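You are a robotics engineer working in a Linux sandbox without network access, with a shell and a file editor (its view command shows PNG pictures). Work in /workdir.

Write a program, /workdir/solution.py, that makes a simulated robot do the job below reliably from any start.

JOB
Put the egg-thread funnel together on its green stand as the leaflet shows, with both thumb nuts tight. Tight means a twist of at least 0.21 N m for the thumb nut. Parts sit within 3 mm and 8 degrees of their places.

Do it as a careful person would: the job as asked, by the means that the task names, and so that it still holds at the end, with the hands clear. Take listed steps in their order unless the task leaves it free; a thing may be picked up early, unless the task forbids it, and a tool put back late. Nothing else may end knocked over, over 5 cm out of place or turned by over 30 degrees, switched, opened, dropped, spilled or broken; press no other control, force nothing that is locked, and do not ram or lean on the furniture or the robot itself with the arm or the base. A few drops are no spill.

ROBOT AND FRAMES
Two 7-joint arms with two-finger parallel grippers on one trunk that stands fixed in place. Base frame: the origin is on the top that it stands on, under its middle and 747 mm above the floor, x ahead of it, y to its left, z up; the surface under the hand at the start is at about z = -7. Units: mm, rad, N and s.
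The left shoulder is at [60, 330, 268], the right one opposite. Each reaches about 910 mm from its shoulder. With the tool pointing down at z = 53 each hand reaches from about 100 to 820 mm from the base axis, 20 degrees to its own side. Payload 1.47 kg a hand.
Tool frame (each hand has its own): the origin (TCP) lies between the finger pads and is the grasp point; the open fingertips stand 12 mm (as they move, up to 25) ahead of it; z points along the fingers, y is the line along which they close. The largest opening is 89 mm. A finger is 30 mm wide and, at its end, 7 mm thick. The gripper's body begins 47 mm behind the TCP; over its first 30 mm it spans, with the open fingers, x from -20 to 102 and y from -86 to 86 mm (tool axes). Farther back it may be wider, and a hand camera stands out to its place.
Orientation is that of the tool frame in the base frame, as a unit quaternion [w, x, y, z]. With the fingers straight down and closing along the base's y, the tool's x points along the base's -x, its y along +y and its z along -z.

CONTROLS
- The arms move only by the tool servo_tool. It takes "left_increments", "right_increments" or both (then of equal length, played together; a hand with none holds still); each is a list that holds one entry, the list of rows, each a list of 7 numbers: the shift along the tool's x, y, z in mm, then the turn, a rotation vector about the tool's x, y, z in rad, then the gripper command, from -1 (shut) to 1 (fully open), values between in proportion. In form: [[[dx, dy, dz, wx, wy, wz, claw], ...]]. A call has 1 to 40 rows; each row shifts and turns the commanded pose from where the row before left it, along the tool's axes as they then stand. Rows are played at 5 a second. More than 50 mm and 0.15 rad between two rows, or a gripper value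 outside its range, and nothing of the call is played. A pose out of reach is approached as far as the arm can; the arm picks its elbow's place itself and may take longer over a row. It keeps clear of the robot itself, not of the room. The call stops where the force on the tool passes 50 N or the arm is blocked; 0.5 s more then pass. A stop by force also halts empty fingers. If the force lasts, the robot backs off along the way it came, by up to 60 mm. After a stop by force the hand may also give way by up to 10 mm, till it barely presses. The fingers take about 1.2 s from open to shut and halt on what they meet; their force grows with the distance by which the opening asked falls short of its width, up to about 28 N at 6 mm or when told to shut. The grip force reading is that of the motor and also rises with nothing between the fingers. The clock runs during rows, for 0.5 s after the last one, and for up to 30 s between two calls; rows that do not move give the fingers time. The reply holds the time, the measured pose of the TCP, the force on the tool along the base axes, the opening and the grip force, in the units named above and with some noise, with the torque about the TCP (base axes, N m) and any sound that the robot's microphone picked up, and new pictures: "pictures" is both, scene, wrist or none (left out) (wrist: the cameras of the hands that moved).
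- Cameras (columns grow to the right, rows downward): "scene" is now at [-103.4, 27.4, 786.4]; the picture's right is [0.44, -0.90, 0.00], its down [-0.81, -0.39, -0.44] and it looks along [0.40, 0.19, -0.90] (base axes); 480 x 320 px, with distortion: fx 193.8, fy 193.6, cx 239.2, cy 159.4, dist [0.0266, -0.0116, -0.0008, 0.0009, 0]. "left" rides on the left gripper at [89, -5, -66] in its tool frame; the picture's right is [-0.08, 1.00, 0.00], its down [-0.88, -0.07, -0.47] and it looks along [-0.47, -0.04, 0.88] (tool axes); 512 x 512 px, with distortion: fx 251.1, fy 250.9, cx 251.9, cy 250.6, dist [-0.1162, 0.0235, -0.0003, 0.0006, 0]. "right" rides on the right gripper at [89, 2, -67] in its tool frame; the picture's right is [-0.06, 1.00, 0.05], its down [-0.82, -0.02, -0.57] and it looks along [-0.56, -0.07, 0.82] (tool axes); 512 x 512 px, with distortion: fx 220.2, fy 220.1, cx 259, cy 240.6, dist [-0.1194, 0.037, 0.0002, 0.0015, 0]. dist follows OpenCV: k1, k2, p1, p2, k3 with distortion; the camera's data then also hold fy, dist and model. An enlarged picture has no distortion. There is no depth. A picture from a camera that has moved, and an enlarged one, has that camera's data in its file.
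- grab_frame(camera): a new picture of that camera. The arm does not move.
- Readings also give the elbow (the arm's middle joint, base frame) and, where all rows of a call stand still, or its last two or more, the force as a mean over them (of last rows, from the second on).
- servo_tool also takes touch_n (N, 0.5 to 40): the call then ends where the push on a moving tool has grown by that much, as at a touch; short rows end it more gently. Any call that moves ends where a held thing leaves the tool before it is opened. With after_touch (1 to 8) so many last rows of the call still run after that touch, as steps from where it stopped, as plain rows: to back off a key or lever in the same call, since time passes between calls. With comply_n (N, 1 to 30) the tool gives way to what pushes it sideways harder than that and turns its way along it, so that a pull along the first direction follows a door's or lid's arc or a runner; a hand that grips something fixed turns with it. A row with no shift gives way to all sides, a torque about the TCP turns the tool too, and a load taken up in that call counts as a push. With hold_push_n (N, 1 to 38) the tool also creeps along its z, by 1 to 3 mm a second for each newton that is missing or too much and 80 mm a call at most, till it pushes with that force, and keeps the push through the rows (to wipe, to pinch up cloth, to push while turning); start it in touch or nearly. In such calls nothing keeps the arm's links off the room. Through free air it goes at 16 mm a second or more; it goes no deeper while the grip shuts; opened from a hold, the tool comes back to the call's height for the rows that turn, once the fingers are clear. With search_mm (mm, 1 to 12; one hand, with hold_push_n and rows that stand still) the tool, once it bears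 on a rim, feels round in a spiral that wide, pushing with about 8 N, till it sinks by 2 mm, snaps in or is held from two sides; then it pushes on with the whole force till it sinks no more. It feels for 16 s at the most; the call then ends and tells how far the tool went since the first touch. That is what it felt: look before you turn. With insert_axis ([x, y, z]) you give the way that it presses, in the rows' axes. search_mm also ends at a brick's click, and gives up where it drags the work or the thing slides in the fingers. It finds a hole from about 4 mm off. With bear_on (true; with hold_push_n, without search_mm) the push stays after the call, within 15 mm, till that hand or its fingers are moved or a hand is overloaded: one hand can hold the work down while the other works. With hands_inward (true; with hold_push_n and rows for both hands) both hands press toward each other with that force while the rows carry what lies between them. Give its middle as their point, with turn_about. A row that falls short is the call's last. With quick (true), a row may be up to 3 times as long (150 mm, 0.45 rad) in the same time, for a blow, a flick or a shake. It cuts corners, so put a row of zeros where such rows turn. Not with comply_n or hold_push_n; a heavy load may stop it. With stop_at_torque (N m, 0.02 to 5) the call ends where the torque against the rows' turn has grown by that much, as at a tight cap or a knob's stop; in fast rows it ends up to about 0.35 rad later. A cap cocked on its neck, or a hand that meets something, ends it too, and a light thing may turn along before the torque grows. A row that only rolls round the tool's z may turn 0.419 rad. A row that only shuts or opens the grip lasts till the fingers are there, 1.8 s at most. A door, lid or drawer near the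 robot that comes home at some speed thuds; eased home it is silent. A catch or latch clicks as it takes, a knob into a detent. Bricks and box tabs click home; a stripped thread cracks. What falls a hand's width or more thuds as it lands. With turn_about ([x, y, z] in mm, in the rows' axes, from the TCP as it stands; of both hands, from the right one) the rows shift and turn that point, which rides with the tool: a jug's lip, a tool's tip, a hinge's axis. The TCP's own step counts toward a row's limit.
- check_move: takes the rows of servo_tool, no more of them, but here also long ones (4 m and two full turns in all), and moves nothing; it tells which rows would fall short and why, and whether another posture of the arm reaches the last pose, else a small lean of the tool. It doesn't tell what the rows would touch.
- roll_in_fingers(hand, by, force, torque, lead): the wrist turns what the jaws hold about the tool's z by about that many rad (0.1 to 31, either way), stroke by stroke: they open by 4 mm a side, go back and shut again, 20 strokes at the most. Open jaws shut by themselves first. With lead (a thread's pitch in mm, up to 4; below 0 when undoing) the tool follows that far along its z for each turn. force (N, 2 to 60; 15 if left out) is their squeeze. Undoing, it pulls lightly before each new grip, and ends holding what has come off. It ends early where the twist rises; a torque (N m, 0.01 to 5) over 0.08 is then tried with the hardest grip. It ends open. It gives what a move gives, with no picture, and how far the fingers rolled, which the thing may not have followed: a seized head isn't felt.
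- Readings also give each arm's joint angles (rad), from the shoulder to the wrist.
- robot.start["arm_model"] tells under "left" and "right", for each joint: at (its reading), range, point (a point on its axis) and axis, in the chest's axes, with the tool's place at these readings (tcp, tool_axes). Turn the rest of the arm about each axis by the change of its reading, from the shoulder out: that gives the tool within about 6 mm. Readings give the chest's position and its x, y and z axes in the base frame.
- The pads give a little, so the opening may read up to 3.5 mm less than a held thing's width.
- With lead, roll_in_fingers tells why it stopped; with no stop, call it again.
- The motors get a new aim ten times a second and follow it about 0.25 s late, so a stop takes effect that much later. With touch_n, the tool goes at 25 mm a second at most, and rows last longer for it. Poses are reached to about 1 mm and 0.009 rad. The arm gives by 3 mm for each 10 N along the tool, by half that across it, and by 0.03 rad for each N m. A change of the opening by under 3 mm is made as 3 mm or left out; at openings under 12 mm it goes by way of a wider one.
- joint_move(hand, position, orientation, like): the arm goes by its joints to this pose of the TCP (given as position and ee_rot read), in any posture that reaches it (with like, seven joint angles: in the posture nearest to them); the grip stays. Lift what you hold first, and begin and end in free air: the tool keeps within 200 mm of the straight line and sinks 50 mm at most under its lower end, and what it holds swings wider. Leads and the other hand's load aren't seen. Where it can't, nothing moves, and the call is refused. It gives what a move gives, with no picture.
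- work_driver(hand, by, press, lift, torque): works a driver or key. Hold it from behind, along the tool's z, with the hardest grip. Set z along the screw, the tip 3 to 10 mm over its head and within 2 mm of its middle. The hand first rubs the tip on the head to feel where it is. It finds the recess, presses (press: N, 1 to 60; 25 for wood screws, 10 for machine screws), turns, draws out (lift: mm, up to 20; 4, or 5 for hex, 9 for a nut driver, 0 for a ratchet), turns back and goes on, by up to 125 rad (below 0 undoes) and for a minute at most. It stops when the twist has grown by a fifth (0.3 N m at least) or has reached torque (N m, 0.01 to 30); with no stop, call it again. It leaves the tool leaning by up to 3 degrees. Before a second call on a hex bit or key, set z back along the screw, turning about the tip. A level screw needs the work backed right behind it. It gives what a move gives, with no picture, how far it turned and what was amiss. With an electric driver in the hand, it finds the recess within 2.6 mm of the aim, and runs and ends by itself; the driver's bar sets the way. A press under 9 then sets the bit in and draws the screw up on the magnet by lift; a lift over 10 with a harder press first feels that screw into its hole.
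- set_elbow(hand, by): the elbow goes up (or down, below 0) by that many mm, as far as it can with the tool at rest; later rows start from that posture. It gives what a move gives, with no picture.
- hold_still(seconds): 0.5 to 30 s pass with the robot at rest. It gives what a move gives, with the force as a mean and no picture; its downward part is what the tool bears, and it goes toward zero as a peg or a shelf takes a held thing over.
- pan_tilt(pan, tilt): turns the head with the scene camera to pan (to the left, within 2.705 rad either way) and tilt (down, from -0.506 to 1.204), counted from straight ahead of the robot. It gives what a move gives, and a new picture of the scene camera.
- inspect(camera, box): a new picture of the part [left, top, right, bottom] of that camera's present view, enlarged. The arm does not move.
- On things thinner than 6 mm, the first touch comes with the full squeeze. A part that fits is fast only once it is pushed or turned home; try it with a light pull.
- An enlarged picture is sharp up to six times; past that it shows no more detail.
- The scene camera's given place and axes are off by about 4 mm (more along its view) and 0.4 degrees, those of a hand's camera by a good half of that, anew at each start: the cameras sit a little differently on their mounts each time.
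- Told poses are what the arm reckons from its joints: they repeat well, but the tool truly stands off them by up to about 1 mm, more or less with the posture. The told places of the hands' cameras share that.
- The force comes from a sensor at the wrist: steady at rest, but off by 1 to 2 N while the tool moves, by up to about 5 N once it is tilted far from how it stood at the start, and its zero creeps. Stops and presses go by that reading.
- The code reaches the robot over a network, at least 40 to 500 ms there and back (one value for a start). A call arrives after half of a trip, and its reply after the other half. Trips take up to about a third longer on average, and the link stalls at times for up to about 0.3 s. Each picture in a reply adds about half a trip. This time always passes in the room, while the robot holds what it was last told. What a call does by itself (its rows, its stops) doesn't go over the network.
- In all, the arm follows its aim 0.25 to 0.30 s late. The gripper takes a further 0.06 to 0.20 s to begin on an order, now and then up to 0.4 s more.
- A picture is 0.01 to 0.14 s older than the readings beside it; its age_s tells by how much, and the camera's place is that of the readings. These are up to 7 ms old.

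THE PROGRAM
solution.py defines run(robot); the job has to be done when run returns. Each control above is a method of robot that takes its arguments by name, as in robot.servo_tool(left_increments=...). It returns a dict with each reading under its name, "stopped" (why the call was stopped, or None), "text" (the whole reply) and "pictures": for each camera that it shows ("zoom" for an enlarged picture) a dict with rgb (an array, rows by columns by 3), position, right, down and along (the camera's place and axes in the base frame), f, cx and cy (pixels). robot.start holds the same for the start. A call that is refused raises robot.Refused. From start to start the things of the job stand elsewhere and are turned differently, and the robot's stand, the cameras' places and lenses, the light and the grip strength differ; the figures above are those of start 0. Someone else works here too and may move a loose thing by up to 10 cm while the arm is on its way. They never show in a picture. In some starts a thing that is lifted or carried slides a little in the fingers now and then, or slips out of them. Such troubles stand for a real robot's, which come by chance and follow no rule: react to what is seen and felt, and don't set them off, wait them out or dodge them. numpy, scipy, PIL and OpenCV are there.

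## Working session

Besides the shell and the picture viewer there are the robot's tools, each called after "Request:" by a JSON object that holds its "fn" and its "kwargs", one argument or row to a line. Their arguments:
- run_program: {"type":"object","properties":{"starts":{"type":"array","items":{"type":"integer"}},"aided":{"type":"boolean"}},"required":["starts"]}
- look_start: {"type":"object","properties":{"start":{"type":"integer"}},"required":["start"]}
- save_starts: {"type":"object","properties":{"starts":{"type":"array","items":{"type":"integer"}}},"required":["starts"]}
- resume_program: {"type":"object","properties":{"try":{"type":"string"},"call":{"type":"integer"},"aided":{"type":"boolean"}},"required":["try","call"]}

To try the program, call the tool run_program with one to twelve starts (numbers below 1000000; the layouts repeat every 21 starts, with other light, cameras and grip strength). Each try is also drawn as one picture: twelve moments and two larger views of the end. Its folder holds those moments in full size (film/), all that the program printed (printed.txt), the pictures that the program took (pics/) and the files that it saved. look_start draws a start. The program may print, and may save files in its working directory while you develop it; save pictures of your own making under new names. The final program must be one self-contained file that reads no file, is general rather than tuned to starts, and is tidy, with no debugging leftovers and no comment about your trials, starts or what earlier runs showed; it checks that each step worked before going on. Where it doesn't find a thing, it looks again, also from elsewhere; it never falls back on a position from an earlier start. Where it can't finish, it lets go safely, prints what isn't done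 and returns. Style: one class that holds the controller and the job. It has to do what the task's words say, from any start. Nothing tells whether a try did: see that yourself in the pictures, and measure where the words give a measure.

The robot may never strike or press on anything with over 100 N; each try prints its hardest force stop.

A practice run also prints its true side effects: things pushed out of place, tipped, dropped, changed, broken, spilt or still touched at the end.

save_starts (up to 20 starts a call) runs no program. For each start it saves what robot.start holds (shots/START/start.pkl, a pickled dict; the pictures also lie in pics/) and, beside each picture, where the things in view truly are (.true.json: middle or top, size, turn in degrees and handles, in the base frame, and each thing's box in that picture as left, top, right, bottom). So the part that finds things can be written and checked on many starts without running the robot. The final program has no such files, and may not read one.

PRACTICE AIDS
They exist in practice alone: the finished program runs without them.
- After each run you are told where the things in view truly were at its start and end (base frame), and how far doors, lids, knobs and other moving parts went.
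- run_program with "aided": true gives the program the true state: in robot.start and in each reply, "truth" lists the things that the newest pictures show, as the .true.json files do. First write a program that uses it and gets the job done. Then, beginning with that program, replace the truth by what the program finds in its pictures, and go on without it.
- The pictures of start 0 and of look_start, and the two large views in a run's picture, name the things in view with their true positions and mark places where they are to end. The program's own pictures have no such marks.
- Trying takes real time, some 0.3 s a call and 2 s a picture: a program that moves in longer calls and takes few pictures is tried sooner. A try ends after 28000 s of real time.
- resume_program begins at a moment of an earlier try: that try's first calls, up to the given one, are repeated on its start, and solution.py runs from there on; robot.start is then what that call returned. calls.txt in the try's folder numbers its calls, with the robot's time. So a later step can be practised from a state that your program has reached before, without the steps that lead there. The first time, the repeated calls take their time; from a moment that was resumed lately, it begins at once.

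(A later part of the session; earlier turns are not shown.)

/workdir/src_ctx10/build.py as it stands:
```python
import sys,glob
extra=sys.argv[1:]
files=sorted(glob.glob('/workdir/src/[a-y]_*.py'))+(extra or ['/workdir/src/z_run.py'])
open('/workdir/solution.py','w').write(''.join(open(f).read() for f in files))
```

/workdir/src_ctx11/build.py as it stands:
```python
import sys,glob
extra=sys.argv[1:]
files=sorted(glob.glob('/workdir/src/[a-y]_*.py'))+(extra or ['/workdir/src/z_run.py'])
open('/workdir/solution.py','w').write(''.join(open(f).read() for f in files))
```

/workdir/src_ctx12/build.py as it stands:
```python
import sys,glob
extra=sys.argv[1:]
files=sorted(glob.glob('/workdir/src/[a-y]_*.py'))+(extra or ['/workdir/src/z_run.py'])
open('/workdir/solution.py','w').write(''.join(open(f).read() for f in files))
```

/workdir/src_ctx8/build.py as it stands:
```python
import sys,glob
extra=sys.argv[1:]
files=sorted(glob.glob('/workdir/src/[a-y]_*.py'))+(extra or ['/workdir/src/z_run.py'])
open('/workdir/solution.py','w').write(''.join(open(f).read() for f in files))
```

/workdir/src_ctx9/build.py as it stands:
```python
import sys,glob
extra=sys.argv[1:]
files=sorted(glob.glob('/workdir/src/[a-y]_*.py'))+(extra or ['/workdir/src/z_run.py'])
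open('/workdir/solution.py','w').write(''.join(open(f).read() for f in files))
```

Request:
{"fn": "run_program", "kwargs": {
  "starts": [377,378,379,380,381,382,383,384,385,386]
}}

```text
start 377: the program ran to its end; ended at 1270 s after 659 calls; force stops 0; side effects: none; picture: runs/071_start377/film.png
truly, at the start (base frame, mm): drip pan middle [429.0, -256.0, 7.0], turned -68.0 degrees; spout plate middle [247.0, 172.0, 16.0], turned 93.0 degrees; gasket middle [329.0, 180.0, 14.0], turned 98.0 degrees; copper funnel middle [445.0, 67.0, 24.0], turned -90.0 degrees; brass spout middle [461.0, -156.0, -1.0], turned -2.0 degrees; brass spout middle [393.0, -414.0, -1.0], turned -86.0 degrees; brass spout middle [368.0, -524.0, -1.0], turned -68.0 degrees; brass spout middle [335.0, -473.0, -1.0], turned -13.0 degrees; brass spout middle [170.0, -343.0, -1.0], turned 79.0 degrees; yolk sieve middle [187.0, -612.0, 12.0], turned 64.0 degrees; funnel lid middle [466.0, -494.0, 10.0], turned -90.0 degrees; thumb nut middle [144.0, -526.0, 4.0], turned -116.0 degrees; thumb nut middle [274.0, -576.0, 4.0], turned -167.0 degrees; funnel stand middle [283.0, -157.0, 53.0], turned -85.0 degrees; leaflet middle [636.0, -175.0, 126.0], turned -77.0 degrees; plate rest middle [289.0, 174.0, 3.0], turned -87.0 degrees
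truly, at the end (base frame, mm): drip pan middle [283.0, -157.0, 21.0], turned -85.0 degrees; spout plate middle [284.0, -157.0, 93.0], turned 95.0 degrees; gasket middle [283.0, -157.0, 99.0], turned -85.0 degrees; copper funnel middle [283.0, -158.0, 131.0], turned -85.0 degrees; brass spout middle [287.0, -203.0, 87.0], turned -75.0 degrees; brass spout middle [283.0, -157.0, 87.0], turned -57.0 degrees; brass spout middle [281.0, -134.0, 87.0], turned -85.0 degrees; brass spout middle [285.0, -180.0, 87.0], turned -55.0 degrees; brass spout middle [279.0, -111.0, 87.0], turned -25.0 degrees; yolk sieve middle [283.0, -157.0, 154.0], turned -84.0 degrees; funnel lid middle [284.0, -158.0, 181.0], turned 96.0 degrees; thumb nut middle [273.0, -51.0, 114.0], turned -34.0 degrees; thumb nut middle [292.0, -263.0, 114.0], turned -125.0 degrees; plate rest middle [289.0, 174.0, 3.0], turned -87.0 degrees
Trying again: the drip pan has slid in the fingers.
Trying again: the right arm refuses its way.
Trying again: the right hand was stopped: stopped in row 17 (right hand): the held thing left the tool; the commanded pose is now the measured one.
Trying again: the spout isn't in the fingers.
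Trying again: the funnel has slid in the fingers.
Trying again: the thumb nut isn't where it was.
The funnel is together.

start 378: the program ran to its end; ended at 1370 s after 717 calls; force stops 0; side effects: none; picture: runs/071_start378/film.png
truly, at the start (base frame, mm): drip pan middle [485.0, 44.0, 6.0], turned 91.0 degrees; spout plate middle [120.0, 567.0, 15.0], turned 67.0 degrees; gasket middle [198.0, 524.0, 13.0], turned 60.0 degrees; copper funnel middle [352.0, 483.0, 23.0], turned -101.0 degrees; brass spout middle [178.0, -290.0, -2.0], turned -12.0 degrees; brass spout middle [360.0, 169.0, -2.0], turned -36.0 degrees; brass spout middle [171.0, 258.0, -2.0], turned -179.0 degrees; brass spout middle [132.0, -88.0, -2.0], turned 157.0 degrees; brass spout middle [290.0, -239.0, -2.0], turned 72.0 degrees; yolk sieve middle [320.0, -44.0, 11.0], turned 102.0 degrees; funnel lid middle [450.0, -125.0, 9.0], turned 7.0 degrees; thumb nut middle [192.0, -197.0, 3.0], turned 90.0 degrees; thumb nut middle [50.0, -90.0, 3.0], turned -33.0 degrees; leaflet middle [638.0, 264.0, 125.0], turned -86.0 degrees; funnel stand middle [254.0, 217.0, 52.0], turned -85.0 degrees; spout rack middle [171.0, -2.0, 11.0], turned -65.0 degrees
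truly, at the end (base frame, mm): drip pan middle [254.0, 217.0, 20.0], turned -85.0 degrees; spout plate middle [255.0, 218.0, 92.0], turned -85.0 degrees; gasket middle [254.0, 217.0, 98.0], turned 95.0 degrees; copper funnel middle [254.0, 217.0, 130.0], turned 95.0 degrees; yolk sieve middle [255.0, 217.0, 153.0], turned -85.0 degrees; funnel lid middle [255.0, 217.0, 180.0], turned -85.0 degrees; thumb nut middle [245.0, 323.0, 113.0], turned 11.0 degrees; thumb nut middle [263.0, 112.0, 113.0], turned -50.0 degrees; plate rest middle [159.0, 537.0, 2.0], turned -112.0 degrees
Trying again: the left arm was stopped: stopped (left hand): the held thing left the tool; the commanded pose is now the measured one.
Trying again: the drip pan isn't in the fingers.
Trying again: the spout plate has slid in the fingers.
Trying again: the spout plate has slid in the fingers.
Trying again: the funnel isn't where it was.
Trying again: the funnel has slid in the fingers.
The funnel is together.

start 379: the program ran to its end; ended at 1288 s after 671 calls; force stops 0; side effects: none; picture: runs/071_start379/film.png
truly, at the start (base frame, mm): drip pan middle [277.0, -186.0, 9.0], turned -91.0 degrees; spout plate middle [207.0, 446.0, 18.0], turned 91.0 degrees; gasket middle [318.0, 419.0, 16.0], turned 98.0 degrees; copper funnel middle [473.0, 347.0, 26.0], turned -82.0 degrees; brass spout middle [376.0, 142.0, 1.0], turned -24.0 degrees; brass spout middle [448.0, -43.0, 1.0], turned 125.0 degrees; brass spout middle [421.0, 135.0, 1.0], turned -20.0 degrees; brass spout middle [438.0, -293.0, 1.0], turned -135.0 degrees; brass spout middle [171.0, -200.0, 21.0], turned 96.0 degrees; yolk sieve middle [351.0, -98.0, 14.0], turned -89.0 degrees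; funnel lid middle [348.0, -252.0, 12.0], turned -103.0 degrees; thumb nut middle [252.0, -298.0, 6.0], turned -120.0 degrees; thumb nut middle [180.0, -331.0, 6.0], turned -28.0 degrees; funnel stand middle [266.0, 102.0, 55.0], turned -98.0 degrees; leaflet middle [614.0, -40.0, 128.0], turned -103.0 degrees; plate rest middle [271.0, 426.0, 5.0], turned -96.0 degrees
truly, at the end (base frame, mm): drip pan middle [266.0, 102.0, 23.0], turned 82.0 degrees; spout plate middle [265.0, 102.0, 95.0], turned -98.0 degrees; gasket middle [265.0, 102.0, 101.0], turned -98.0 degrees; copper funnel middle [266.0, 101.0, 133.0], turned 82.0 degrees; yolk sieve middle [266.0, 102.0, 156.0], turned 83.0 degrees; funnel lid middle [266.0, 102.0, 183.0], turned -98.0 degrees; thumb nut middle [251.0, -3.0, 116.0], turned 172.0 degrees; thumb nut middle [280.0, 207.0, 116.0], turned 87.0 degrees; plate rest middle [271.0, 426.0, 5.0], turned -96.0 degrees
Trying again: the left hand was stopped: stopped in row 17 (left hand): the held thing left the tool; the commanded pose is now the measured one.
Trying again: the spout isn't in the fingers.
Trying again: the fingers met something at the spout.
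Trying again: the spout has slid in the fingers.
The funnel is together.

start 380: the program ran to its end; ended at 1064 s after 610 calls; force stops 0; side effects: none; picture: runs/071_start380/film.png
truly, at the start (base frame, mm): drip pan middle [423.0, 29.0, 10.0], turned 101.0 degrees; spout plate middle [236.0, 509.0, 19.0], turned 64.0 degrees; gasket middle [339.0, 480.0, 17.0], turned 78.0 degrees; copper funnel middle [486.0, 457.0, 27.0], turned -64.0 degrees; brass spout middle [514.0, 261.0, 2.0], turned 1.0 degrees; brass spout middle [403.0, 152.0, 2.0], turned -169.0 degrees; brass spout middle [186.0, -246.0, 2.0], turned 169.0 degrees; brass spout middle [115.0, -174.0, 2.0], turned 85.0 degrees; brass spout middle [482.0, -64.0, 2.0], turned 119.0 degrees; yolk sieve middle [448.0, -221.0, 15.0], turned -142.0 degrees; funnel lid middle [346.0, -45.0, 13.0], turned 79.0 degrees; thumb nut middle [221.0, -259.0, 7.0], turned -122.0 degrees; thumb nut middle [142.0, 92.0, 7.0], turned 168.0 degrees; funnel stand middle [304.0, 198.0, 56.0], turned -96.0 degrees; leaflet middle [649.0, 56.0, 130.0], turned -95.0 degrees; spout rack middle [213.0, -107.0, 15.0], turned -45.0 degrees
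truly, at the end (base frame, mm): drip pan middle [303.0, 198.0, 24.0], turned -96.0 degrees; spout plate middle [304.0, 198.0, 96.0], turned -96.0 degrees; copper funnel middle [304.0, 198.0, 134.0], turned 84.0 degrees; yolk sieve middle [304.0, 198.0, 157.0], turned 84.0 degrees; funnel lid middle [305.0, 197.0, 184.0], turned 84.0 degrees; thumb nut middle [293.0, 93.0, 117.0], turned 104.0 degrees
The funnel is together.

start 381: the program ran to its end; ended at 1563 s after 761 calls; force stops 0; side effects: none; picture: runs/071_start381/film.png
truly, at the start (base frame, mm): drip pan middle [405.0, 161.0, 8.0], turned 73.0 degrees; spout plate middle [271.0, 557.0, 17.0], turned 59.0 degrees; gasket middle [342.0, 500.0, 15.0], turned -124.0 degrees; copper funnel middle [485.0, 381.0, 25.0], turned -98.0 degrees; brass spout middle [387.0, -83.0, 1.0], turned 176.0 degrees; brass spout middle [329.0, -103.0, 1.0], turned -42.0 degrees; brass spout middle [335.0, -167.0, 1.0], turned 27.0 degrees; brass spout middle [65.0, -151.0, 1.0], turned -75.0 degrees; brass spout middle [451.0, 89.0, 1.0], turned 7.0 degrees; yolk sieve middle [280.0, -56.0, 13.0], turned 74.0 degrees; funnel lid middle [107.0, 96.0, 11.0], turned -104.0 degrees; thumb nut middle [95.0, -250.0, 5.0], turned -79.0 degrees; thumb nut middle [203.0, -257.0, 5.0], turned -49.0 degrees; spout rack middle [186.0, -79.0, 13.0], turned -107.0 degrees; funnel stand middle [281.0, 198.0, 54.0], turned -103.0 degrees; leaflet middle [624.0, 140.0, 128.0], turned -98.0 degrees
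truly, at the end (base frame, mm): drip pan middle [281.0, 198.0, 22.0], turned -103.0 degrees; spout plate middle [281.0, 198.0, 94.0], turned -103.0 degrees; gasket middle [281.0, 199.0, 100.0], turned -103.0 degrees; copper funnel middle [281.0, 199.0, 132.0], turned -103.0 degrees; brass spout middle [281.0, 198.0, 89.0], turned -74.0 degrees; brass spout middle [286.0, 220.0, 89.0], turned -141.0 degrees; yolk sieve middle [281.0, 199.0, 155.0], turned -103.0 degrees; funnel lid middle [280.0, 200.0, 182.0], turned -103.0 degrees; thumb nut middle [257.0, 95.0, 115.0], turned -89.0 degrees; thumb nut middle [306.0, 301.0, 115.0], turned 42.0 degrees
Trying again: the left arm was stopped: stopped (left hand): the held thing left the tool; the commanded pose is now the measured one.
Trying again: the spout isn't in the fingers.
Trying again: no free way for the left arm.
Trying again: the left arm refuses its way.
Trying again: the funnel has slid in the fingers.
Trying again: the left arm refuses its way.
Trying again: the thumb nut isn't where it was.
Trying again: the left arm refuses its way.
Trying again: the left arm refuses its way.
Trying again: the left arm refuses its way.
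Trying again: the left arm refuses its way.
Trying again: the left arm refuses its way.
Trying again: the left arm refuses its way.
The funnel is together.

start 382: the program crashed; ended at 2827 s after 1484 calls; force stops 0; side effects: none; picture: runs/071_start382/film.png
truly, at the start (base frame, mm): drip pan middle [445.0, -166.0, 11.0], turned 18.0 degrees; spout plate middle [188.0, 524.0, 20.0], turned 83.0 degrees; gasket middle [282.0, 527.0, 18.0], turned 95.0 degrees; copper funnel middle [495.0, 442.0, 28.0], turned -118.0 degrees; brass spout middle [198.0, 345.0, 3.0], turned 29.0 degrees; brass spout middle [273.0, -267.0, 3.0], turned -102.0 degrees; brass spout middle [410.0, 213.0, 3.0], turned -80.0 degrees; brass spout middle [64.0, -172.0, 3.0], turned -98.0 degrees; brass spout middle [122.0, -216.0, 3.0], turned 97.0 degrees; yolk sieve middle [434.0, 52.0, 16.0], turned -109.0 degrees; funnel lid middle [312.0, -65.0, 14.0], turned -85.0 degrees; thumb nut middle [169.0, -44.0, 8.0], turned -155.0 degrees; thumb nut middle [334.0, -221.0, 8.0], turned -131.0 degrees; funnel stand middle [298.0, 200.0, 57.0], turned -96.0 degrees; leaflet middle [686.0, 236.0, 130.0], turned -102.0 degrees; plate rest middle [241.0, 522.0, 7.0], turned -86.0 degrees
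truly, at the end (base frame, mm): drip pan middle [297.0, 200.0, 25.0], turned -96.0 degrees; spout plate middle [298.0, 199.0, 97.0], turned 83.0 degrees; gasket middle [298.0, 199.0, 102.0], turned -96.0 degrees; copper funnel middle [400.0, 369.0, 31.0], turned -104.0 degrees; brass spout middle [300.0, 222.0, 91.0], turned -144.0 degrees; brass spout middle [295.0, 176.0, 91.0], turned -160.0 degrees; brass spout middle [297.0, 199.0, 91.0], turned -142.0 degrees; brass spout middle [293.0, 153.0, 91.0], turned 127.0 degrees; brass spout middle [303.0, 245.0, 91.0], turned -59.0 degrees; yolk sieve middle [299.0, 201.0, 129.0], turned 83.0 degrees; funnel lid middle [312.0, -65.0, 14.0], turned -85.0 degrees; thumb nut middle [310.0, 305.0, 114.0], turned 98.0 degrees; thumb nut middle [286.0, 94.0, 114.0], turned 118.0 degrees
Trying again: the left arm refuses its way.
Trying again: the spout has slid in the fingers.
Trying again: the left arm was stopped: stopped (left hand): the held thing left the tool; the commanded pose is now the measured one.
Trying again: the funnel isn't in the fingers.
The funnel wasn't found.
The funnel wasn't found.
The funnel wasn't found.
The funnel wasn't found.
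The funnel wasn't found.
The funnel wasn't found.
The funnel wasn't found.
The funnel wasn't found.
The funnel wasn't found.
The funnel wasn't found.
The funnel wasn't found.
The funnel wasn't found.
The funnel wasn't found.
Trying again: the sieve isn't on its seat.
Traceback (most recent call last):
  File "solution.py", line 1837, in run
    FunnelAssembler(robot).assemble()
    ~~~~~~~~~~~~~~~~~~~~~~~~~~~~~~~^^
  File "solution.py", line 1829, in assemble
    while steps and self.persist(self.do_step, steps[0], rounds=40):
                    ~~~~~~~~~~~~^^^^^^^^^^^^^^^^^^^^^^^^^^^^^^^^^^^
  File "solution.py", line 1810, in persist
    if self.readings["clock"] < deadline and work(*arguments):
                                             ~~~~^^^^^^^^^^^^
  File "solution.py", line 1801, in do_step
    self.push(thing, *self.plan_push(thing, 70 * (thing.tries % 2)))
                      ~~~~~~~~~~~~~~^^^^^^^^^^^^^^^^^^^^^^^^^^^^^^^
  File "solution.py", line 1460, in plan_push
    for _, tool, push in sorted(self.pushes(thing, opening), key=lambda choice: -choice[0]):
                         ~~~~~~^^^^^^^^^^^^^^^^^^^^^^^^^^^^^^^^^^^^^^^^^^^^^^^^^^^^^^^^^^^^
  File "solution.py", line 1450, in pushes
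    tools = np.concatenate(inverse(tracks[i, 1:4]) @ prods)
ValueError: need at least one array to concatenate

start 383: the program ran to its end; ended at 1134 s after 605 calls; force stops 0; side effects: none; picture: runs/071_start383/film.png
truly, at the start (base frame, mm): drip pan middle [352.0, -204.0, 4.0], turned 78.0 degrees; spout plate middle [110.0, 529.0, 13.0], turned 82.0 degrees; gasket middle [215.0, 526.0, 11.0], turned 91.0 degrees; copper funnel middle [409.0, 485.0, 21.0], turned -78.0 degrees; brass spout middle [376.0, 251.0, -3.0], turned 117.0 degrees; brass spout middle [527.0, -64.0, -3.0], turned -47.0 degrees; brass spout middle [138.0, 133.0, -3.0], turned -54.0 degrees; brass spout middle [375.0, 209.0, -3.0], turned 89.0 degrees; brass spout middle [536.0, 22.0, -3.0], turned -142.0 degrees; yolk sieve middle [405.0, 30.0, 9.0], turned -66.0 degrees; funnel lid middle [334.0, -5.0, 7.0], turned 105.0 degrees; thumb nut middle [127.0, -38.0, 1.0], turned -134.0 degrees; thumb nut middle [419.0, 161.0, 1.0], turned -73.0 degrees; spout rack middle [248.0, -38.0, 9.0], turned -86.0 degrees; leaflet middle [630.0, 312.0, 124.0], turned -83.0 degrees; funnel stand middle [263.0, 229.0, 50.0], turned -86.0 degrees
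truly, at the end (base frame, mm): drip pan middle [263.0, 229.0, 18.0], turned 94.0 degrees; spout plate middle [264.0, 230.0, 90.0], turned -86.0 degrees; gasket middle [263.0, 228.0, 96.0], turned -86.0 degrees; copper funnel middle [264.0, 228.0, 128.0], turned 94.0 degrees; yolk sieve middle [264.0, 229.0, 151.0], turned -85.0 degrees; funnel lid middle [264.0, 229.0, 178.0], turned 94.0 degrees; thumb nut middle [255.0, 334.0, 111.0], turned 139.0 degrees; thumb nut middle [271.0, 123.0, 111.0], turned 158.0 degrees; plate rest middle [172.0, 524.0, 0.0], turned -84.0 degrees
Trying again: the left hand was stopped: stopped in row 8 (left hand): the held thing left the tool; the commanded pose is now the measured one.
Trying again: the gasket isn't in the fingers.
The funnel is together.

start 384: the program ran to its end; ended at 1217 s after 635 calls; force stops 0; side effects: none; picture: runs/071_start384/film.png
truly, at the start (base frame, mm): drip pan middle [423.0, -44.0, 7.0], turned -166.0 degrees; spout plate middle [221.0, 320.0, 16.0], turned -96.0 degrees; gasket middle [295.0, 306.0, 14.0], turned -95.0 degrees; copper funnel middle [509.0, 238.0, 24.0], turned -21.0 degrees; brass spout middle [304.0, -546.0, 0.0], turned 71.0 degrees; brass spout middle [-2.0, -234.0, 0.0], turned 158.0 degrees; brass spout middle [273.0, -216.0, 0.0], turned 86.0 degrees; brass spout middle [9.0, -92.0, 0.0], turned 62.0 degrees; yolk sieve middle [505.0, -385.0, 12.0], turned 152.0 degrees; funnel lid middle [363.0, -261.0, 10.0], turned 74.0 degrees; thumb nut middle [443.0, -279.0, 4.0], turned -27.0 degrees; thumb nut middle [231.0, -453.0, 4.0], turned -147.0 degrees; leaflet middle [629.0, -82.0, 127.0], turned -100.0 degrees; funnel stand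 middle [272.0, -14.0, 54.0], turned -98.0 degrees; spout rack middle [216.0, -295.0, 12.0], turned -55.0 degrees
truly, at the end (base frame, mm): drip pan middle [271.0, -14.0, 21.0], turned 82.0 degrees; spout plate middle [271.0, -15.0, 93.0], turned 82.0 degrees; gasket middle [271.0, -14.0, 99.0], turned -98.0 degrees; copper funnel middle [271.0, -14.0, 131.0], turned -98.0 degrees; brass spout middle [274.0, 8.0, 88.0], turned -128.0 degrees; brass spout middle [270.0, -15.0, 88.0], turned -158.0 degrees; brass spout middle [277.0, 30.0, 88.0], turned -57.0 degrees; brass spout middle [265.0, -60.0, 88.0], turned -132.0 degrees; brass spout middle [267.0, -38.0, 88.0], turned -149.0 degrees; yolk sieve middle [271.0, -14.0, 154.0], turned -98.0 degrees; funnel lid middle [271.0, -14.0, 181.0], turned 82.0 degrees; thumb nut middle [257.0, -119.0, 114.0], turned -114.0 degrees; thumb nut middle [286.0, 91.0, 114.0], turned -10.0 degrees
Trying again: the spout plate has slid in the fingers.
Trying again: the funnel has slid in the fingers.
Trying again: the funnel has slid in the fingers.
Trying again: the thumb nut isn't where it was.
The funnel is together.

start 385: the program ran to its end; ended at 1741 s after 802 calls; force stops 0; side effects: none; picture: runs/071_start385/film.png
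truly, at the start (base frame, mm): drip pan middle [327.0, -79.0, 8.0], turned 84.0 degrees; gasket middle [204.0, 549.0, 15.0], turned 96.0 degrees; copper funnel middle [397.0, 562.0, 25.0], turned -82.0 degrees; brass spout middle [176.0, -83.0, 0.0], turned -68.0 degrees; brass spout middle [173.0, -141.0, 0.0], turned 159.0 degrees; brass spout middle [490.0, -112.0, 0.0], turned -167.0 degrees; brass spout middle [153.0, 214.0, 0.0], turned 7.0 degrees; yolk sieve middle [425.0, 149.0, 13.0], turned -98.0 degrees; funnel lid middle [405.0, -116.0, 11.0], turned -93.0 degrees; thumb nut middle [558.0, -46.0, 5.0], turned 52.0 degrees; thumb nut middle [93.0, -132.0, 5.0], turned 168.0 degrees; spout rack middle [249.0, -42.0, 13.0], turned -91.0 degrees; leaflet middle [600.0, 268.0, 127.0], turned -83.0 degrees; funnel stand middle [256.0, 231.0, 54.0], turned -86.0 degrees; plate rest middle [159.0, 540.0, 4.0], turned -82.0 degrees
truly, at the end (base frame, mm): drip pan middle [256.0, 230.0, 22.0], turned -86.0 degrees; spout plate middle [258.0, 231.0, 94.0], turned 94.0 degrees; gasket middle [257.0, 231.0, 100.0], turned 94.0 degrees; copper funnel middle [257.0, 231.0, 132.0], turned -86.0 degrees; yolk sieve middle [257.0, 231.0, 155.0], turned -86.0 degrees; funnel lid middle [257.0, 232.0, 182.0], turned -86.0 degrees; thumb nut middle [249.0, 337.0, 115.0], turned 138.0 degrees; thumb nut middle [265.0, 126.0, 115.0], turned 148.0 degrees; plate rest middle [158.0, 540.0, 4.0], turned -82.0 degrees
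Trying again: the spout has slid in the fingers.
Trying again: the fingers met something at the spout.
Trying again: the spout isn't where it was.
Trying again: the spout isn't in the fingers.
Trying again: the spout isn't in the fingers.
Trying again: the gasket has slid in the fingers.
Trying again: the funnel isn't where it was.
The funnel is together.

start 386: the program ran to its end; ended at 1418 s after 642 calls; force stops 0; side effects: none; picture: runs/071_start386/film.png
truly, at the start (base frame, mm): drip pan middle [300.0, -143.0, 5.0], turned -100.0 degrees; spout plate middle [209.0, 476.0, 14.0], turned -138.0 degrees; gasket middle [277.0, 413.0, 12.0], turned -140.0 degrees; copper funnel middle [481.0, 422.0, 22.0], turned -103.0 degrees; brass spout middle [473.0, 155.0, -3.0], turned 46.0 degrees; brass spout middle [402.0, -227.0, -3.0], turned -170.0 degrees; brass spout middle [57.0, -227.0, -3.0], turned -108.0 degrees; brass spout middle [135.0, -50.0, -3.0], turned 80.0 degrees; brass spout middle [494.0, -5.0, -3.0], turned -135.0 degrees; yolk sieve middle [397.0, -67.0, 10.0], turned -81.0 degrees; funnel lid middle [423.0, -368.0, 8.0], turned 1.0 degrees; thumb nut middle [517.0, -222.0, 2.0], turned 31.0 degrees; thumb nut middle [463.0, -166.0, 2.0], turned 153.0 degrees; funnel stand middle [292.0, 104.0, 51.0], turned -100.0 degrees; leaflet middle [655.0, 51.0, 124.0], turned -103.0 degrees; spout rack middle [211.0, -151.0, 18.0], turned -100.0 degrees
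truly, at the end (base frame, mm): drip pan middle [292.0, 103.0, 19.0], turned 80.0 degrees; spout plate middle [292.0, 104.0, 90.0], turned 80.0 degrees; gasket middle [292.0, 103.0, 96.0], turned 80.0 degrees; copper funnel middle [292.0, 104.0, 128.0], turned -100.0 degrees; brass spout middle [292.0, 104.0, 85.0], turned -70.0 degrees; brass spout middle [288.0, 81.0, 85.0], turned -83.0 degrees; brass spout middle [300.0, 149.0, 85.0], turned -40.0 degrees; brass spout middle [296.0, 127.0, 85.0], turned -48.0 degrees; brass spout middle [284.0, 59.0, 85.0], turned -88.0 degrees; yolk sieve middle [292.0, 104.0, 151.0], turned 80.0 degrees; funnel lid middle [292.0, 105.0, 178.0], turned 80.0 degrees; thumb nut middle [273.0, 0.0, 111.0], turned 28.0 degrees; thumb nut middle [310.0, 208.0, 111.0], turned -97.0 degrees; plate rest middle [246.0, 443.0, 1.0], turned -129.0 degrees
Trying again: the left arm refuses its way.
Trying again: the left arm refuses its way.
Trying again: the left arm refuses its way.
Trying again: the left arm refuses its way.
Trying again: the left arm refuses its way.
Trying again: the left arm refuses its way.
Trying again: the left arm refuses its way.
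Trying again: the left arm refuses its way.
Trying again: the left arm refuses its way.
Trying again: the left arm refuses its way.
Trying again: the left arm refuses its way.
Trying again: no free way for the left arm.
Trying again: the left arm refuses its way.
Trying again: no free way for the left arm.
Trying again: no free way for the left arm.
Trying again: the left arm refuses its way.
The funnel is together.
```

```bash
cd /workdir; ls runs/071_start382 runs/071_start382/film; ls runs/071_start382/pics | wc -l; grep -n -i 'left the tool' runs/071_start382/calls.txt | head; sed -n '1,3p;355,400p' runs/071_start382/calls.txt | cut -c1-170
```

```text
runs/071_start382:
calls.txt
film
film.png
pics
printed.txt
solution.py

runs/071_start382/film:
00_0s.png
01_42s.png
02_150s.png
03_243s.png
04_382s.png
05_738s.png
06_912s.png
07_1263s.png
08_1557s.png
09_1918s.png
10_2618s.png
11_2827s.png
816
1 1.0 s servo_tool
2 2.6 s servo_tool
3 3.7 s servo_tool
355 590.8 s joint_move
356 591.0 s grab_frame
357 593.9 s joint_move
358 595.8 s joint_move
359 595.9 s grab_frame
360 597.9 s joint_move
361 599.7 s joint_move
362 609.1 s joint_move
363 610.9 s joint_move
364 610.9 s inspect
365 612.2 s joint_move
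366 612.3 s inspect
367 616.4 s joint_move
368 616.4 s inspect
369 618.5 s joint_move
370 620.5 s joint_move
371 620.6 s grab_frame
372 621.9 s joint_move
373 622.0 s inspect
374 624.8 s joint_move
375 626.8 s joint_move
376 630.7 s joint_move
377 633.3 s joint_move
378 633.4 s inspect
379 636.8 s joint_move
380 636.9 s inspect
381 639.7 s joint_move
382 639.8 s inspect
383 641.8 s joint_move
384 643.6 s joint_move
385 647.1 s joint_move
386 647.1 s inspect
387 649.5 s joint_move
388 649.6 s inspect
389 654.0 s joint_move
390 654.0 s grab_frame
391 655.5 s joint_move
392 655.6 s grab_frame
393 657.9 s joint_move
394 658.0 s grab_frame
395 659.9 s joint_move
396 660.0 s grab_frame
397 662.7 s joint_move
398 665.3 s joint_move
399 665.4 s grab_frame
400 668.1 s joint_move
```

View /workdir/runs/071_start382/film.png

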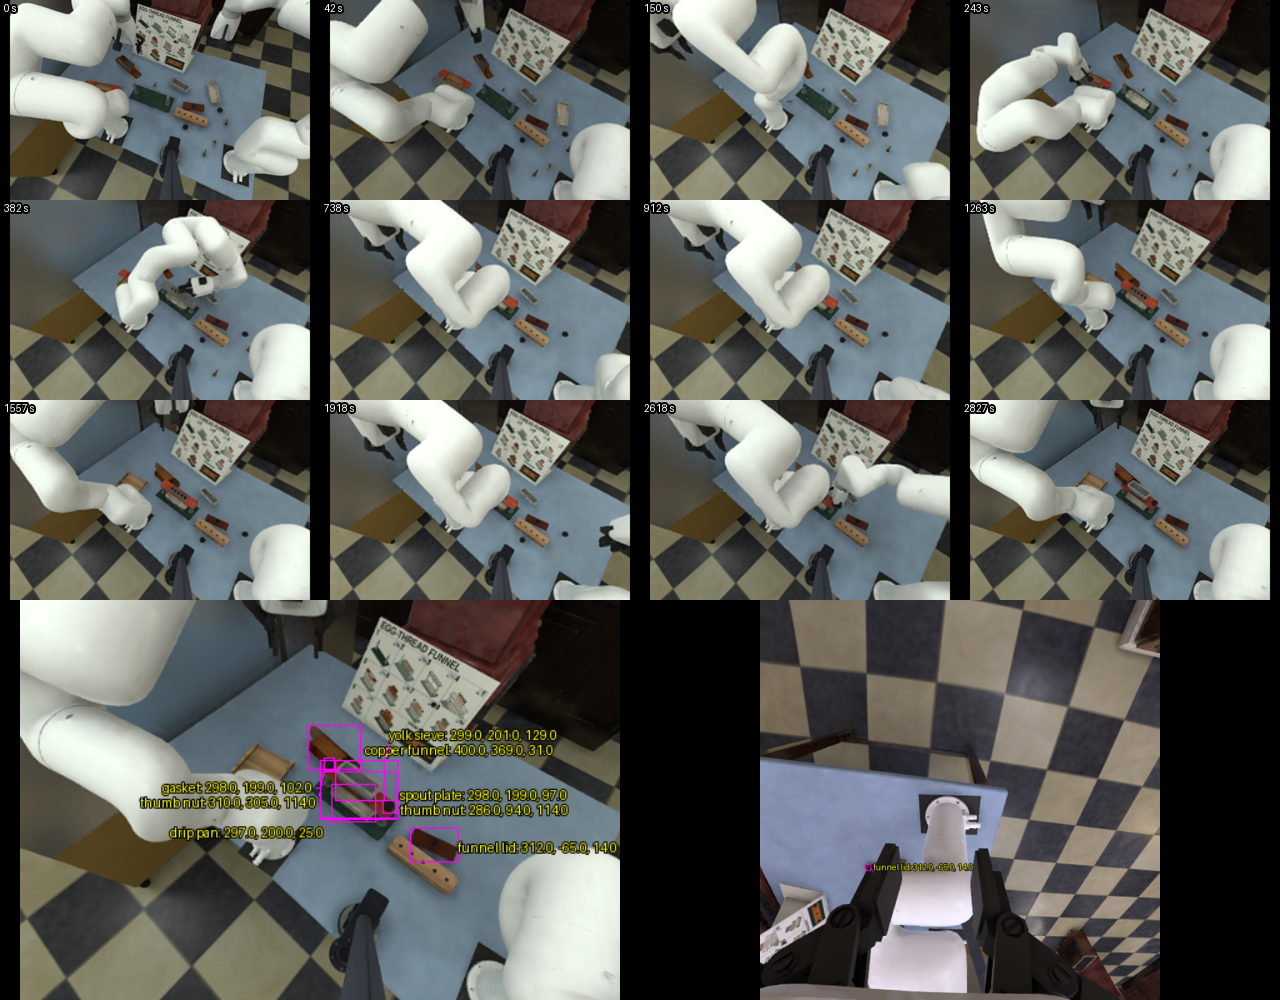

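```bash
cd /workdir && cat mont.py; sed -n '318,356p' runs/071_start382/calls.txt | tr '\n' ';'; ls runs/071_start382/pics | grep png | sed -n '100,135p' | tr '\n' ' '; cat dev/lib.py
```

```text
import sys, cv2, numpy as np
# usage: mont.py out cols scale files...
out, cols, sc = sys.argv[1], int(sys.argv[2]), float(sys.argv[3])
ims=[cv2.imread(f) for f in sys.argv[4:]]
ims=[cv2.resize(i,None,fx=sc,fy=sc,interpolation=cv2.INTER_CUBIC if sc>1 else cv2.INTER_AREA) for i in ims]
h=max(i.shape[0] for i in ims); w=max(i.shape[1] for i in ims)
rows=(len(ims)+cols-1)//cols
M=np.zeros((rows*h,cols*w,3),np.uint8)
for k,i in enumerate(ims):
    M[(k//cols)*h:(k//cols)*h+i.shape[0],(k%cols)*w:(k%cols)*w+i.shape[1]]=i
cv2.imwrite(out,M)
318 537.7 s servo_tool;319 537.8 s grab_frame;320 538.7 s servo_tool;321 540.5 s servo_tool;322 542.1 s servo_tool;323 546.1 s servo_tool;324 546.2 s grab_frame;325 548.3 s joint_move;326 549.9 s joint_move;327 551.4 s joint_move;328 552.7 s servo_tool;329 552.7 s grab_frame;330 554.1 s servo_tool;331 555.5 s servo_tool;332 555.6 s grab_frame;333 556.9 s servo_tool;334 557.1 s grab_frame;335 558.8 s servo_tool;336 560.4 s servo_tool;337 561.8 s servo_tool;338 565.0 s servo_tool;339 565.1 s grab_frame;340 565.3 s grab_frame;341 567.0 s servo_tool;342 570.0 s joint_move;343 570.0 s grab_frame;344 572.1 s servo_tool;345 572.2 s grab_frame;346 573.1 s servo_tool;347 574.9 s servo_tool;348 576.8 s servo_tool;349 580.9 s servo_tool;350 580.9 s grab_frame;351 582.7 s joint_move;352 584.3 s servo_tool;353 588.3 s joint_move;354 588.4 s grab_frame;355 590.8 s joint_move;356 591.0 s grab_frame;1211_left.png 1213_left.png 1215_left.png 1217_left.png 1220_left.png 1225_left.png 1230_right.png 1232_right.png 1235_right.png 1237_right.png 1239_right.png 1241_right.png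 1247_right.png 124_right.png 1251_zoom.png 1253_zoom.png 1261_zoom.png 1263_zoom.png 1272_left.png 1275_left.png 1277_zoom.png 129_right.png 132_right.png 135_right.png 1378_left.png 1379_zoom.png 1385_zoom.png 1387_zoom.png 1395_right.png 1398_right.png 1400_zoom.png 141_right.png 142_right.png 1505_right.png 1506_zoom.png 1513_left.png import glob,pickle,time,sys,json
for f in sorted(glob.glob('/workdir/src/[a-e]_*.py')): exec(compile(open(f).read(),f,'exec'))
np.set_printoptions(precision=2,suppress=True,linewidth=200)
def draw(im,view,P,col,sc=1,r=1):
    for u in pixels(view,P):
        if np.abs(u).max()<2000: cv2.circle(im,tuple(np.round(((u+.5)*sc-.5)*16).astype(int).tolist()),int(r*16),col,-1,cv2.LINE_AA,4)
def bgr(view): return np.clip(np.exp(view.tone)-15,0,255).astype(np.uint8)[:,:,::-1].copy()
def sheet(ims,cols,path='/tmp/a.png',sc=1):
    h=max(i.shape[0] for i in ims); w=max(i.shape[1] for i in ims); rows=-(-len(ims)//cols)
    M=np.zeros((rows*h,cols*w,3),np.uint8)
    for k,i in enumerate(ims): M[k//cols*h:k//cols*h+i.shape[0],k%cols*w:k%cols*w+i.shape[1]]=i
    cv2.imwrite(path,cv2.resize(M,None,fx=sc,fy=sc,interpolation=cv2.INTER_AREA))
def yaw_of(T): return np.degrees(np.arctan2(T[1,0],T[0,0]))
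def dataset(n):
    import glob
    d=pickle.load(open(glob.glob(f'/workdir/runs/01[23]_start{n}/survey.pkl')[0],'rb'))
    d['views']=[make_view(c,p,b) for c,p,b in d['log']]
    return d
NAMES={'drip pan':PAN,'spout plate':PLATE,'gasket':GASKET,'copper funnel':FUNNEL,'brass spout':SPOUT,'yolk sieve':SIEVE,'funnel lid':LID,'thumb nut':NUT,'funnel stand':STAND,'leaflet':LEAFLET,'spout rack':RACK,'plate rest':REST}
def true_level(truth): return np.mean([t['foot_top_z'][0] for t in truth if t['name'] in('drip pan','copper funnel','yolk sieve','funnel lid','thumb nut','funnel stand')])
def true_pose(t,level):
    k=NAMES[t['name']]; c=t['centre']; Z=turn(z=np.radians(t['yaw']))
    if k is LEAFLET: return shift(c[0],c[1],level)@Z@shift(0,-29.5)@k.rests[0]
    if k is SPOUT: return shift(*c)@shift(z=-20.5)
    if k is RACK and 45<t['tilt']<135: return shift(*c)@Z@turn(x=np.pi/2)@shift(z=-18)
    return shift(c[0],c[1],level+18*(k in(PLATE,GASKET)))@Z
def crop(v,c,rad,shapes=(),size=400,gain=1.2,pts=()):
    c=np.array(c,float); u=pixels(v,c[None])[0]; k=rad*v.focal[0]/norm(v.eye[:3,3]-c); sc=size/(2*k)
    M=np.array([[sc,0,size/2-u[0]*sc],[0,sc,size/2-u[1]*sc]]); im=cv2.warpAffine(np.clip(bgr(v)*gain,0,255).astype(np.uint8),M,(size,size),flags=cv2.INTER_CUBIC)
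    for P,col in [(placed(T,skin(sh,8)),(0,255,255)) for sh,T in shapes]+list(pts):
        for p in pixels(v,P):
            q=M@np.r_[p,1]
            if np.abs(q).max()<2000: cv2.circle(im,(int(q[0]*16),int(q[1]*16)),16,col,-1,cv2.LINE_AA,4)
    return im
```

```bash
cd /workdir/runs/071_start382/pics && python /workdir/mont.py /tmp/a.png 3 0.9 350_*.png 354_*.png 356_*.png 359_*.png 364_*.png 366_*.png
```

```text
[ WARN:0@0.020] global loadsave.cpp:275 findDecoder imread_('354_*.png'): can't open/read file: check file path/integrity
[ WARN:0@0.020] global loadsave.cpp:275 findDecoder imread_('356_*.png'): can't open/read file: check file path/integrity
[ WARN:0@0.020] global loadsave.cpp:275 findDecoder imread_('359_*.png'): can't open/read file: check file path/integrity
[ WARN:0@0.020] global loadsave.cpp:275 findDecoder imread_('364_*.png'): can't open/read file: check file path/integrity
[ WARN:0@0.020] global loadsave.cpp:275 findDecoder imread_('366_*.png'): can't open/read file: check file path/integrity
Traceback (most recent call last):
  File "/workdir/mont.py", line 5, in <module>
    ims=[cv2.resize(i,None,fx=sc,fy=sc,interpolation=cv2.INTER_CUBIC if sc>1 else cv2.INTER_AREA) for i in ims]
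         ~~~~~~~~~~^^^^^^^^^^^^^^^^^^^^^^^^^^^^^^^^^^^^^^^^^^^^^^^^^^^^^^^^^^^^^^^^^^^^^^^^^^^^^^
cv2.error: OpenCV(4.12.0) /io/opencv/modules/imgproc/src/resize.cpp:4208: error: (-215:Assertion failed) !ssize.empty() in function 'resize'
```

View /tmp/a.png

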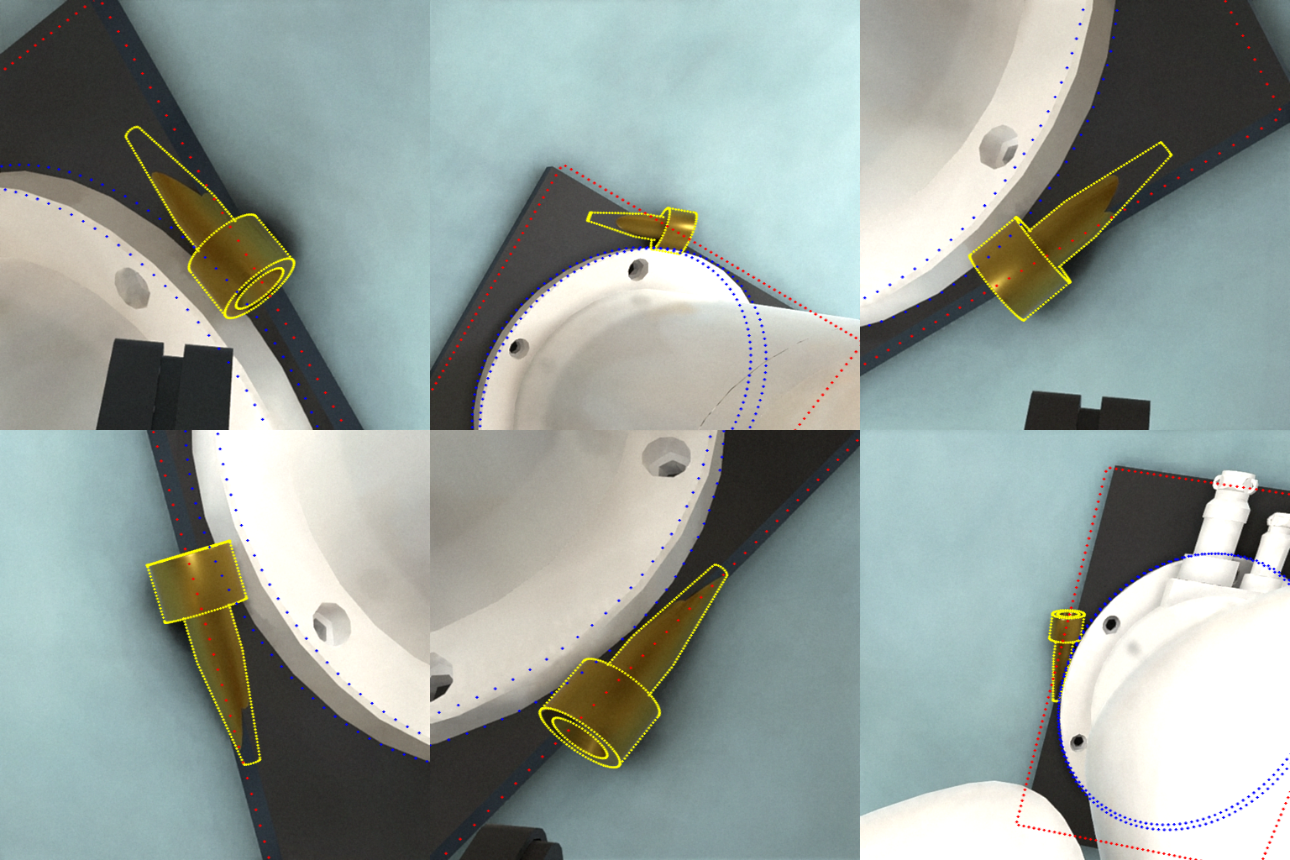

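```bash
cd /workdir/runs/071_start382/pics && ls *.png | sort -n | awk -F_ '$1>355 && $1<420' | tr '\n' ' '; python /workdir/mont.py /tmp/a.png 4 0.7 $(ls *.png | sort -n | awk -F_ '$1>=366 && $1<420' | head -12)
```

```text
360_left.png 362_left.png 367_left.png 372_left.png 375_left.png 378_left.png 383_left.png 384_left.png 387_left.png 389_left.png 394_left.png 399_left.png 401_left.png 404_left.png 409_zoom.png 411_zoom.png 413_zoom.png 417_left.png 419_zoom.png 
```

View /tmp/a.png

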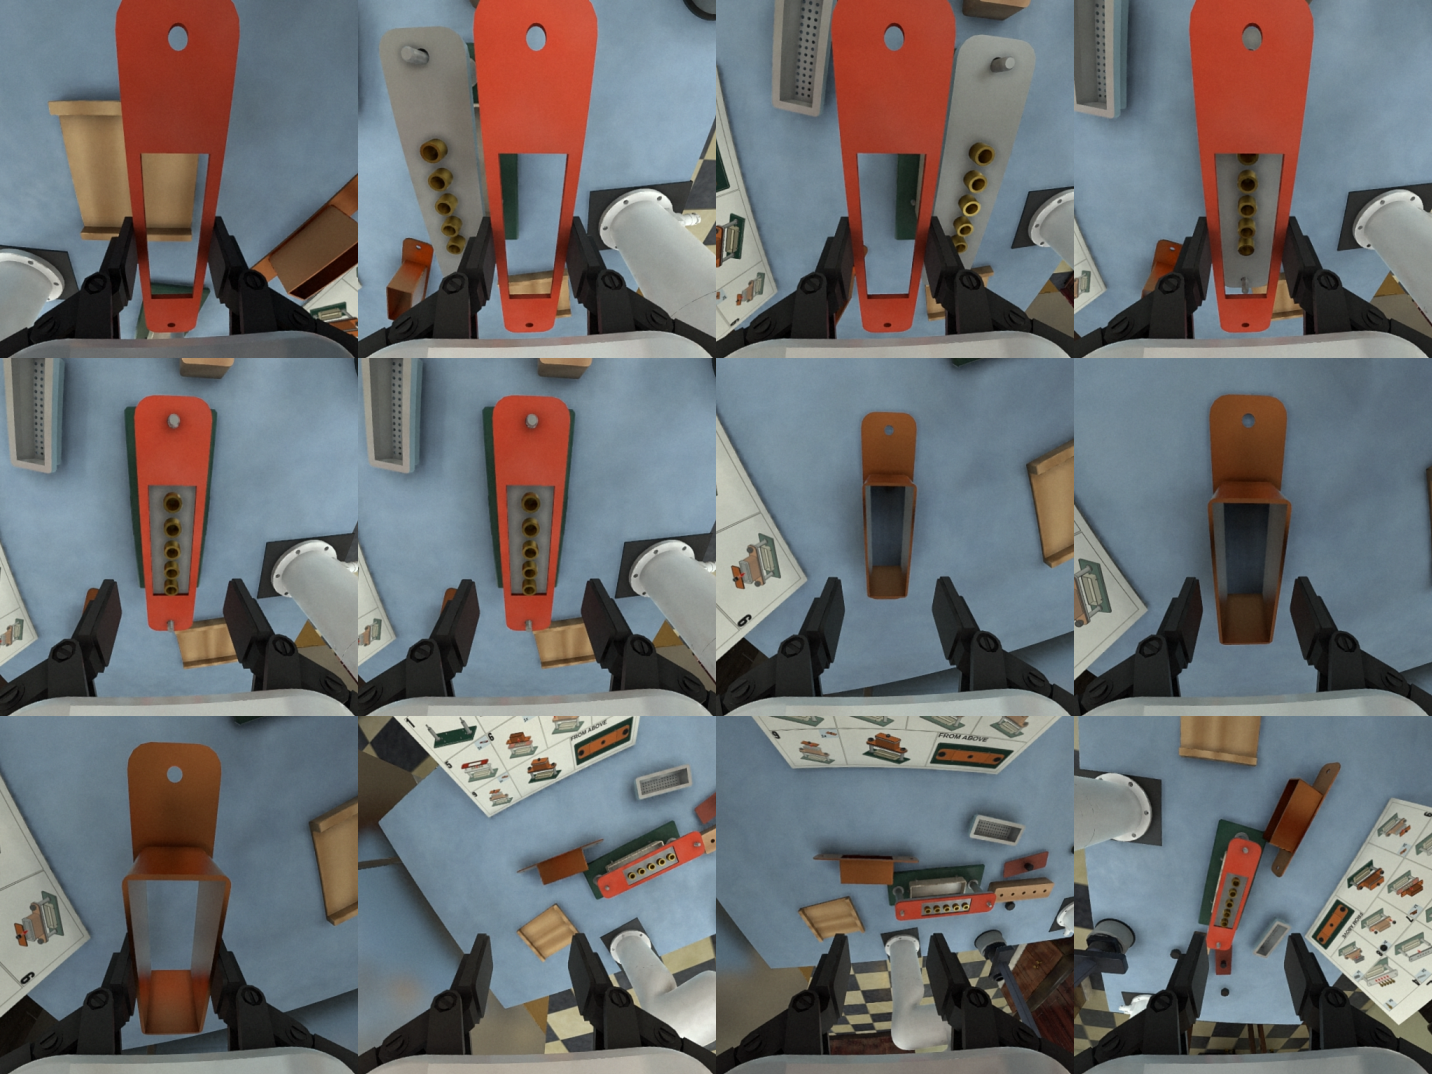

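```bash
cd /workdir && cp solution.py /workdir/final_071.py && python src/build.py dev/dbg.py && cat dev/mkres.py
```

```text
# usage: mkres.py run n [steps | code.py]  -> solution.py that resumes from the state logged at call n
import sys,pickle,base64,glob,os,numpy as np
run,n=sys.argv[1],int(sys.argv[2]); D=pickle.load(open(f'/workdir/runs/{run}/dbg.pkl','rb'))
keys=[k for k in D['states'] if k[0]==n]; key=([k for k in keys if k[1]=='do_step'] or keys)[0]; print(key)
S=dict(D['states'][key]); S.pop('truth'); R=dict(n=n,state=S,start=D['start'])
if len(sys.argv)>3:
    if sys.argv[3].isdigit(): R['steps']=int(sys.argv[3])
    else: R['code']=open(sys.argv[3]).read()
open('/tmp/res.py','w').write('\n\nimport pickle,base64\nRESUME=pickle.loads(base64.b64decode(%r))\nfor _p in RESUME["start"]["pictures"].values(): _p["rgb"]=np.zeros(_p["rgb"],np.uint8)\n'%base64.b64encode(pickle.dumps(R)))
os.system('python /workdir/src/build.py /tmp/res.py /workdir/dev/dbg.py')
```

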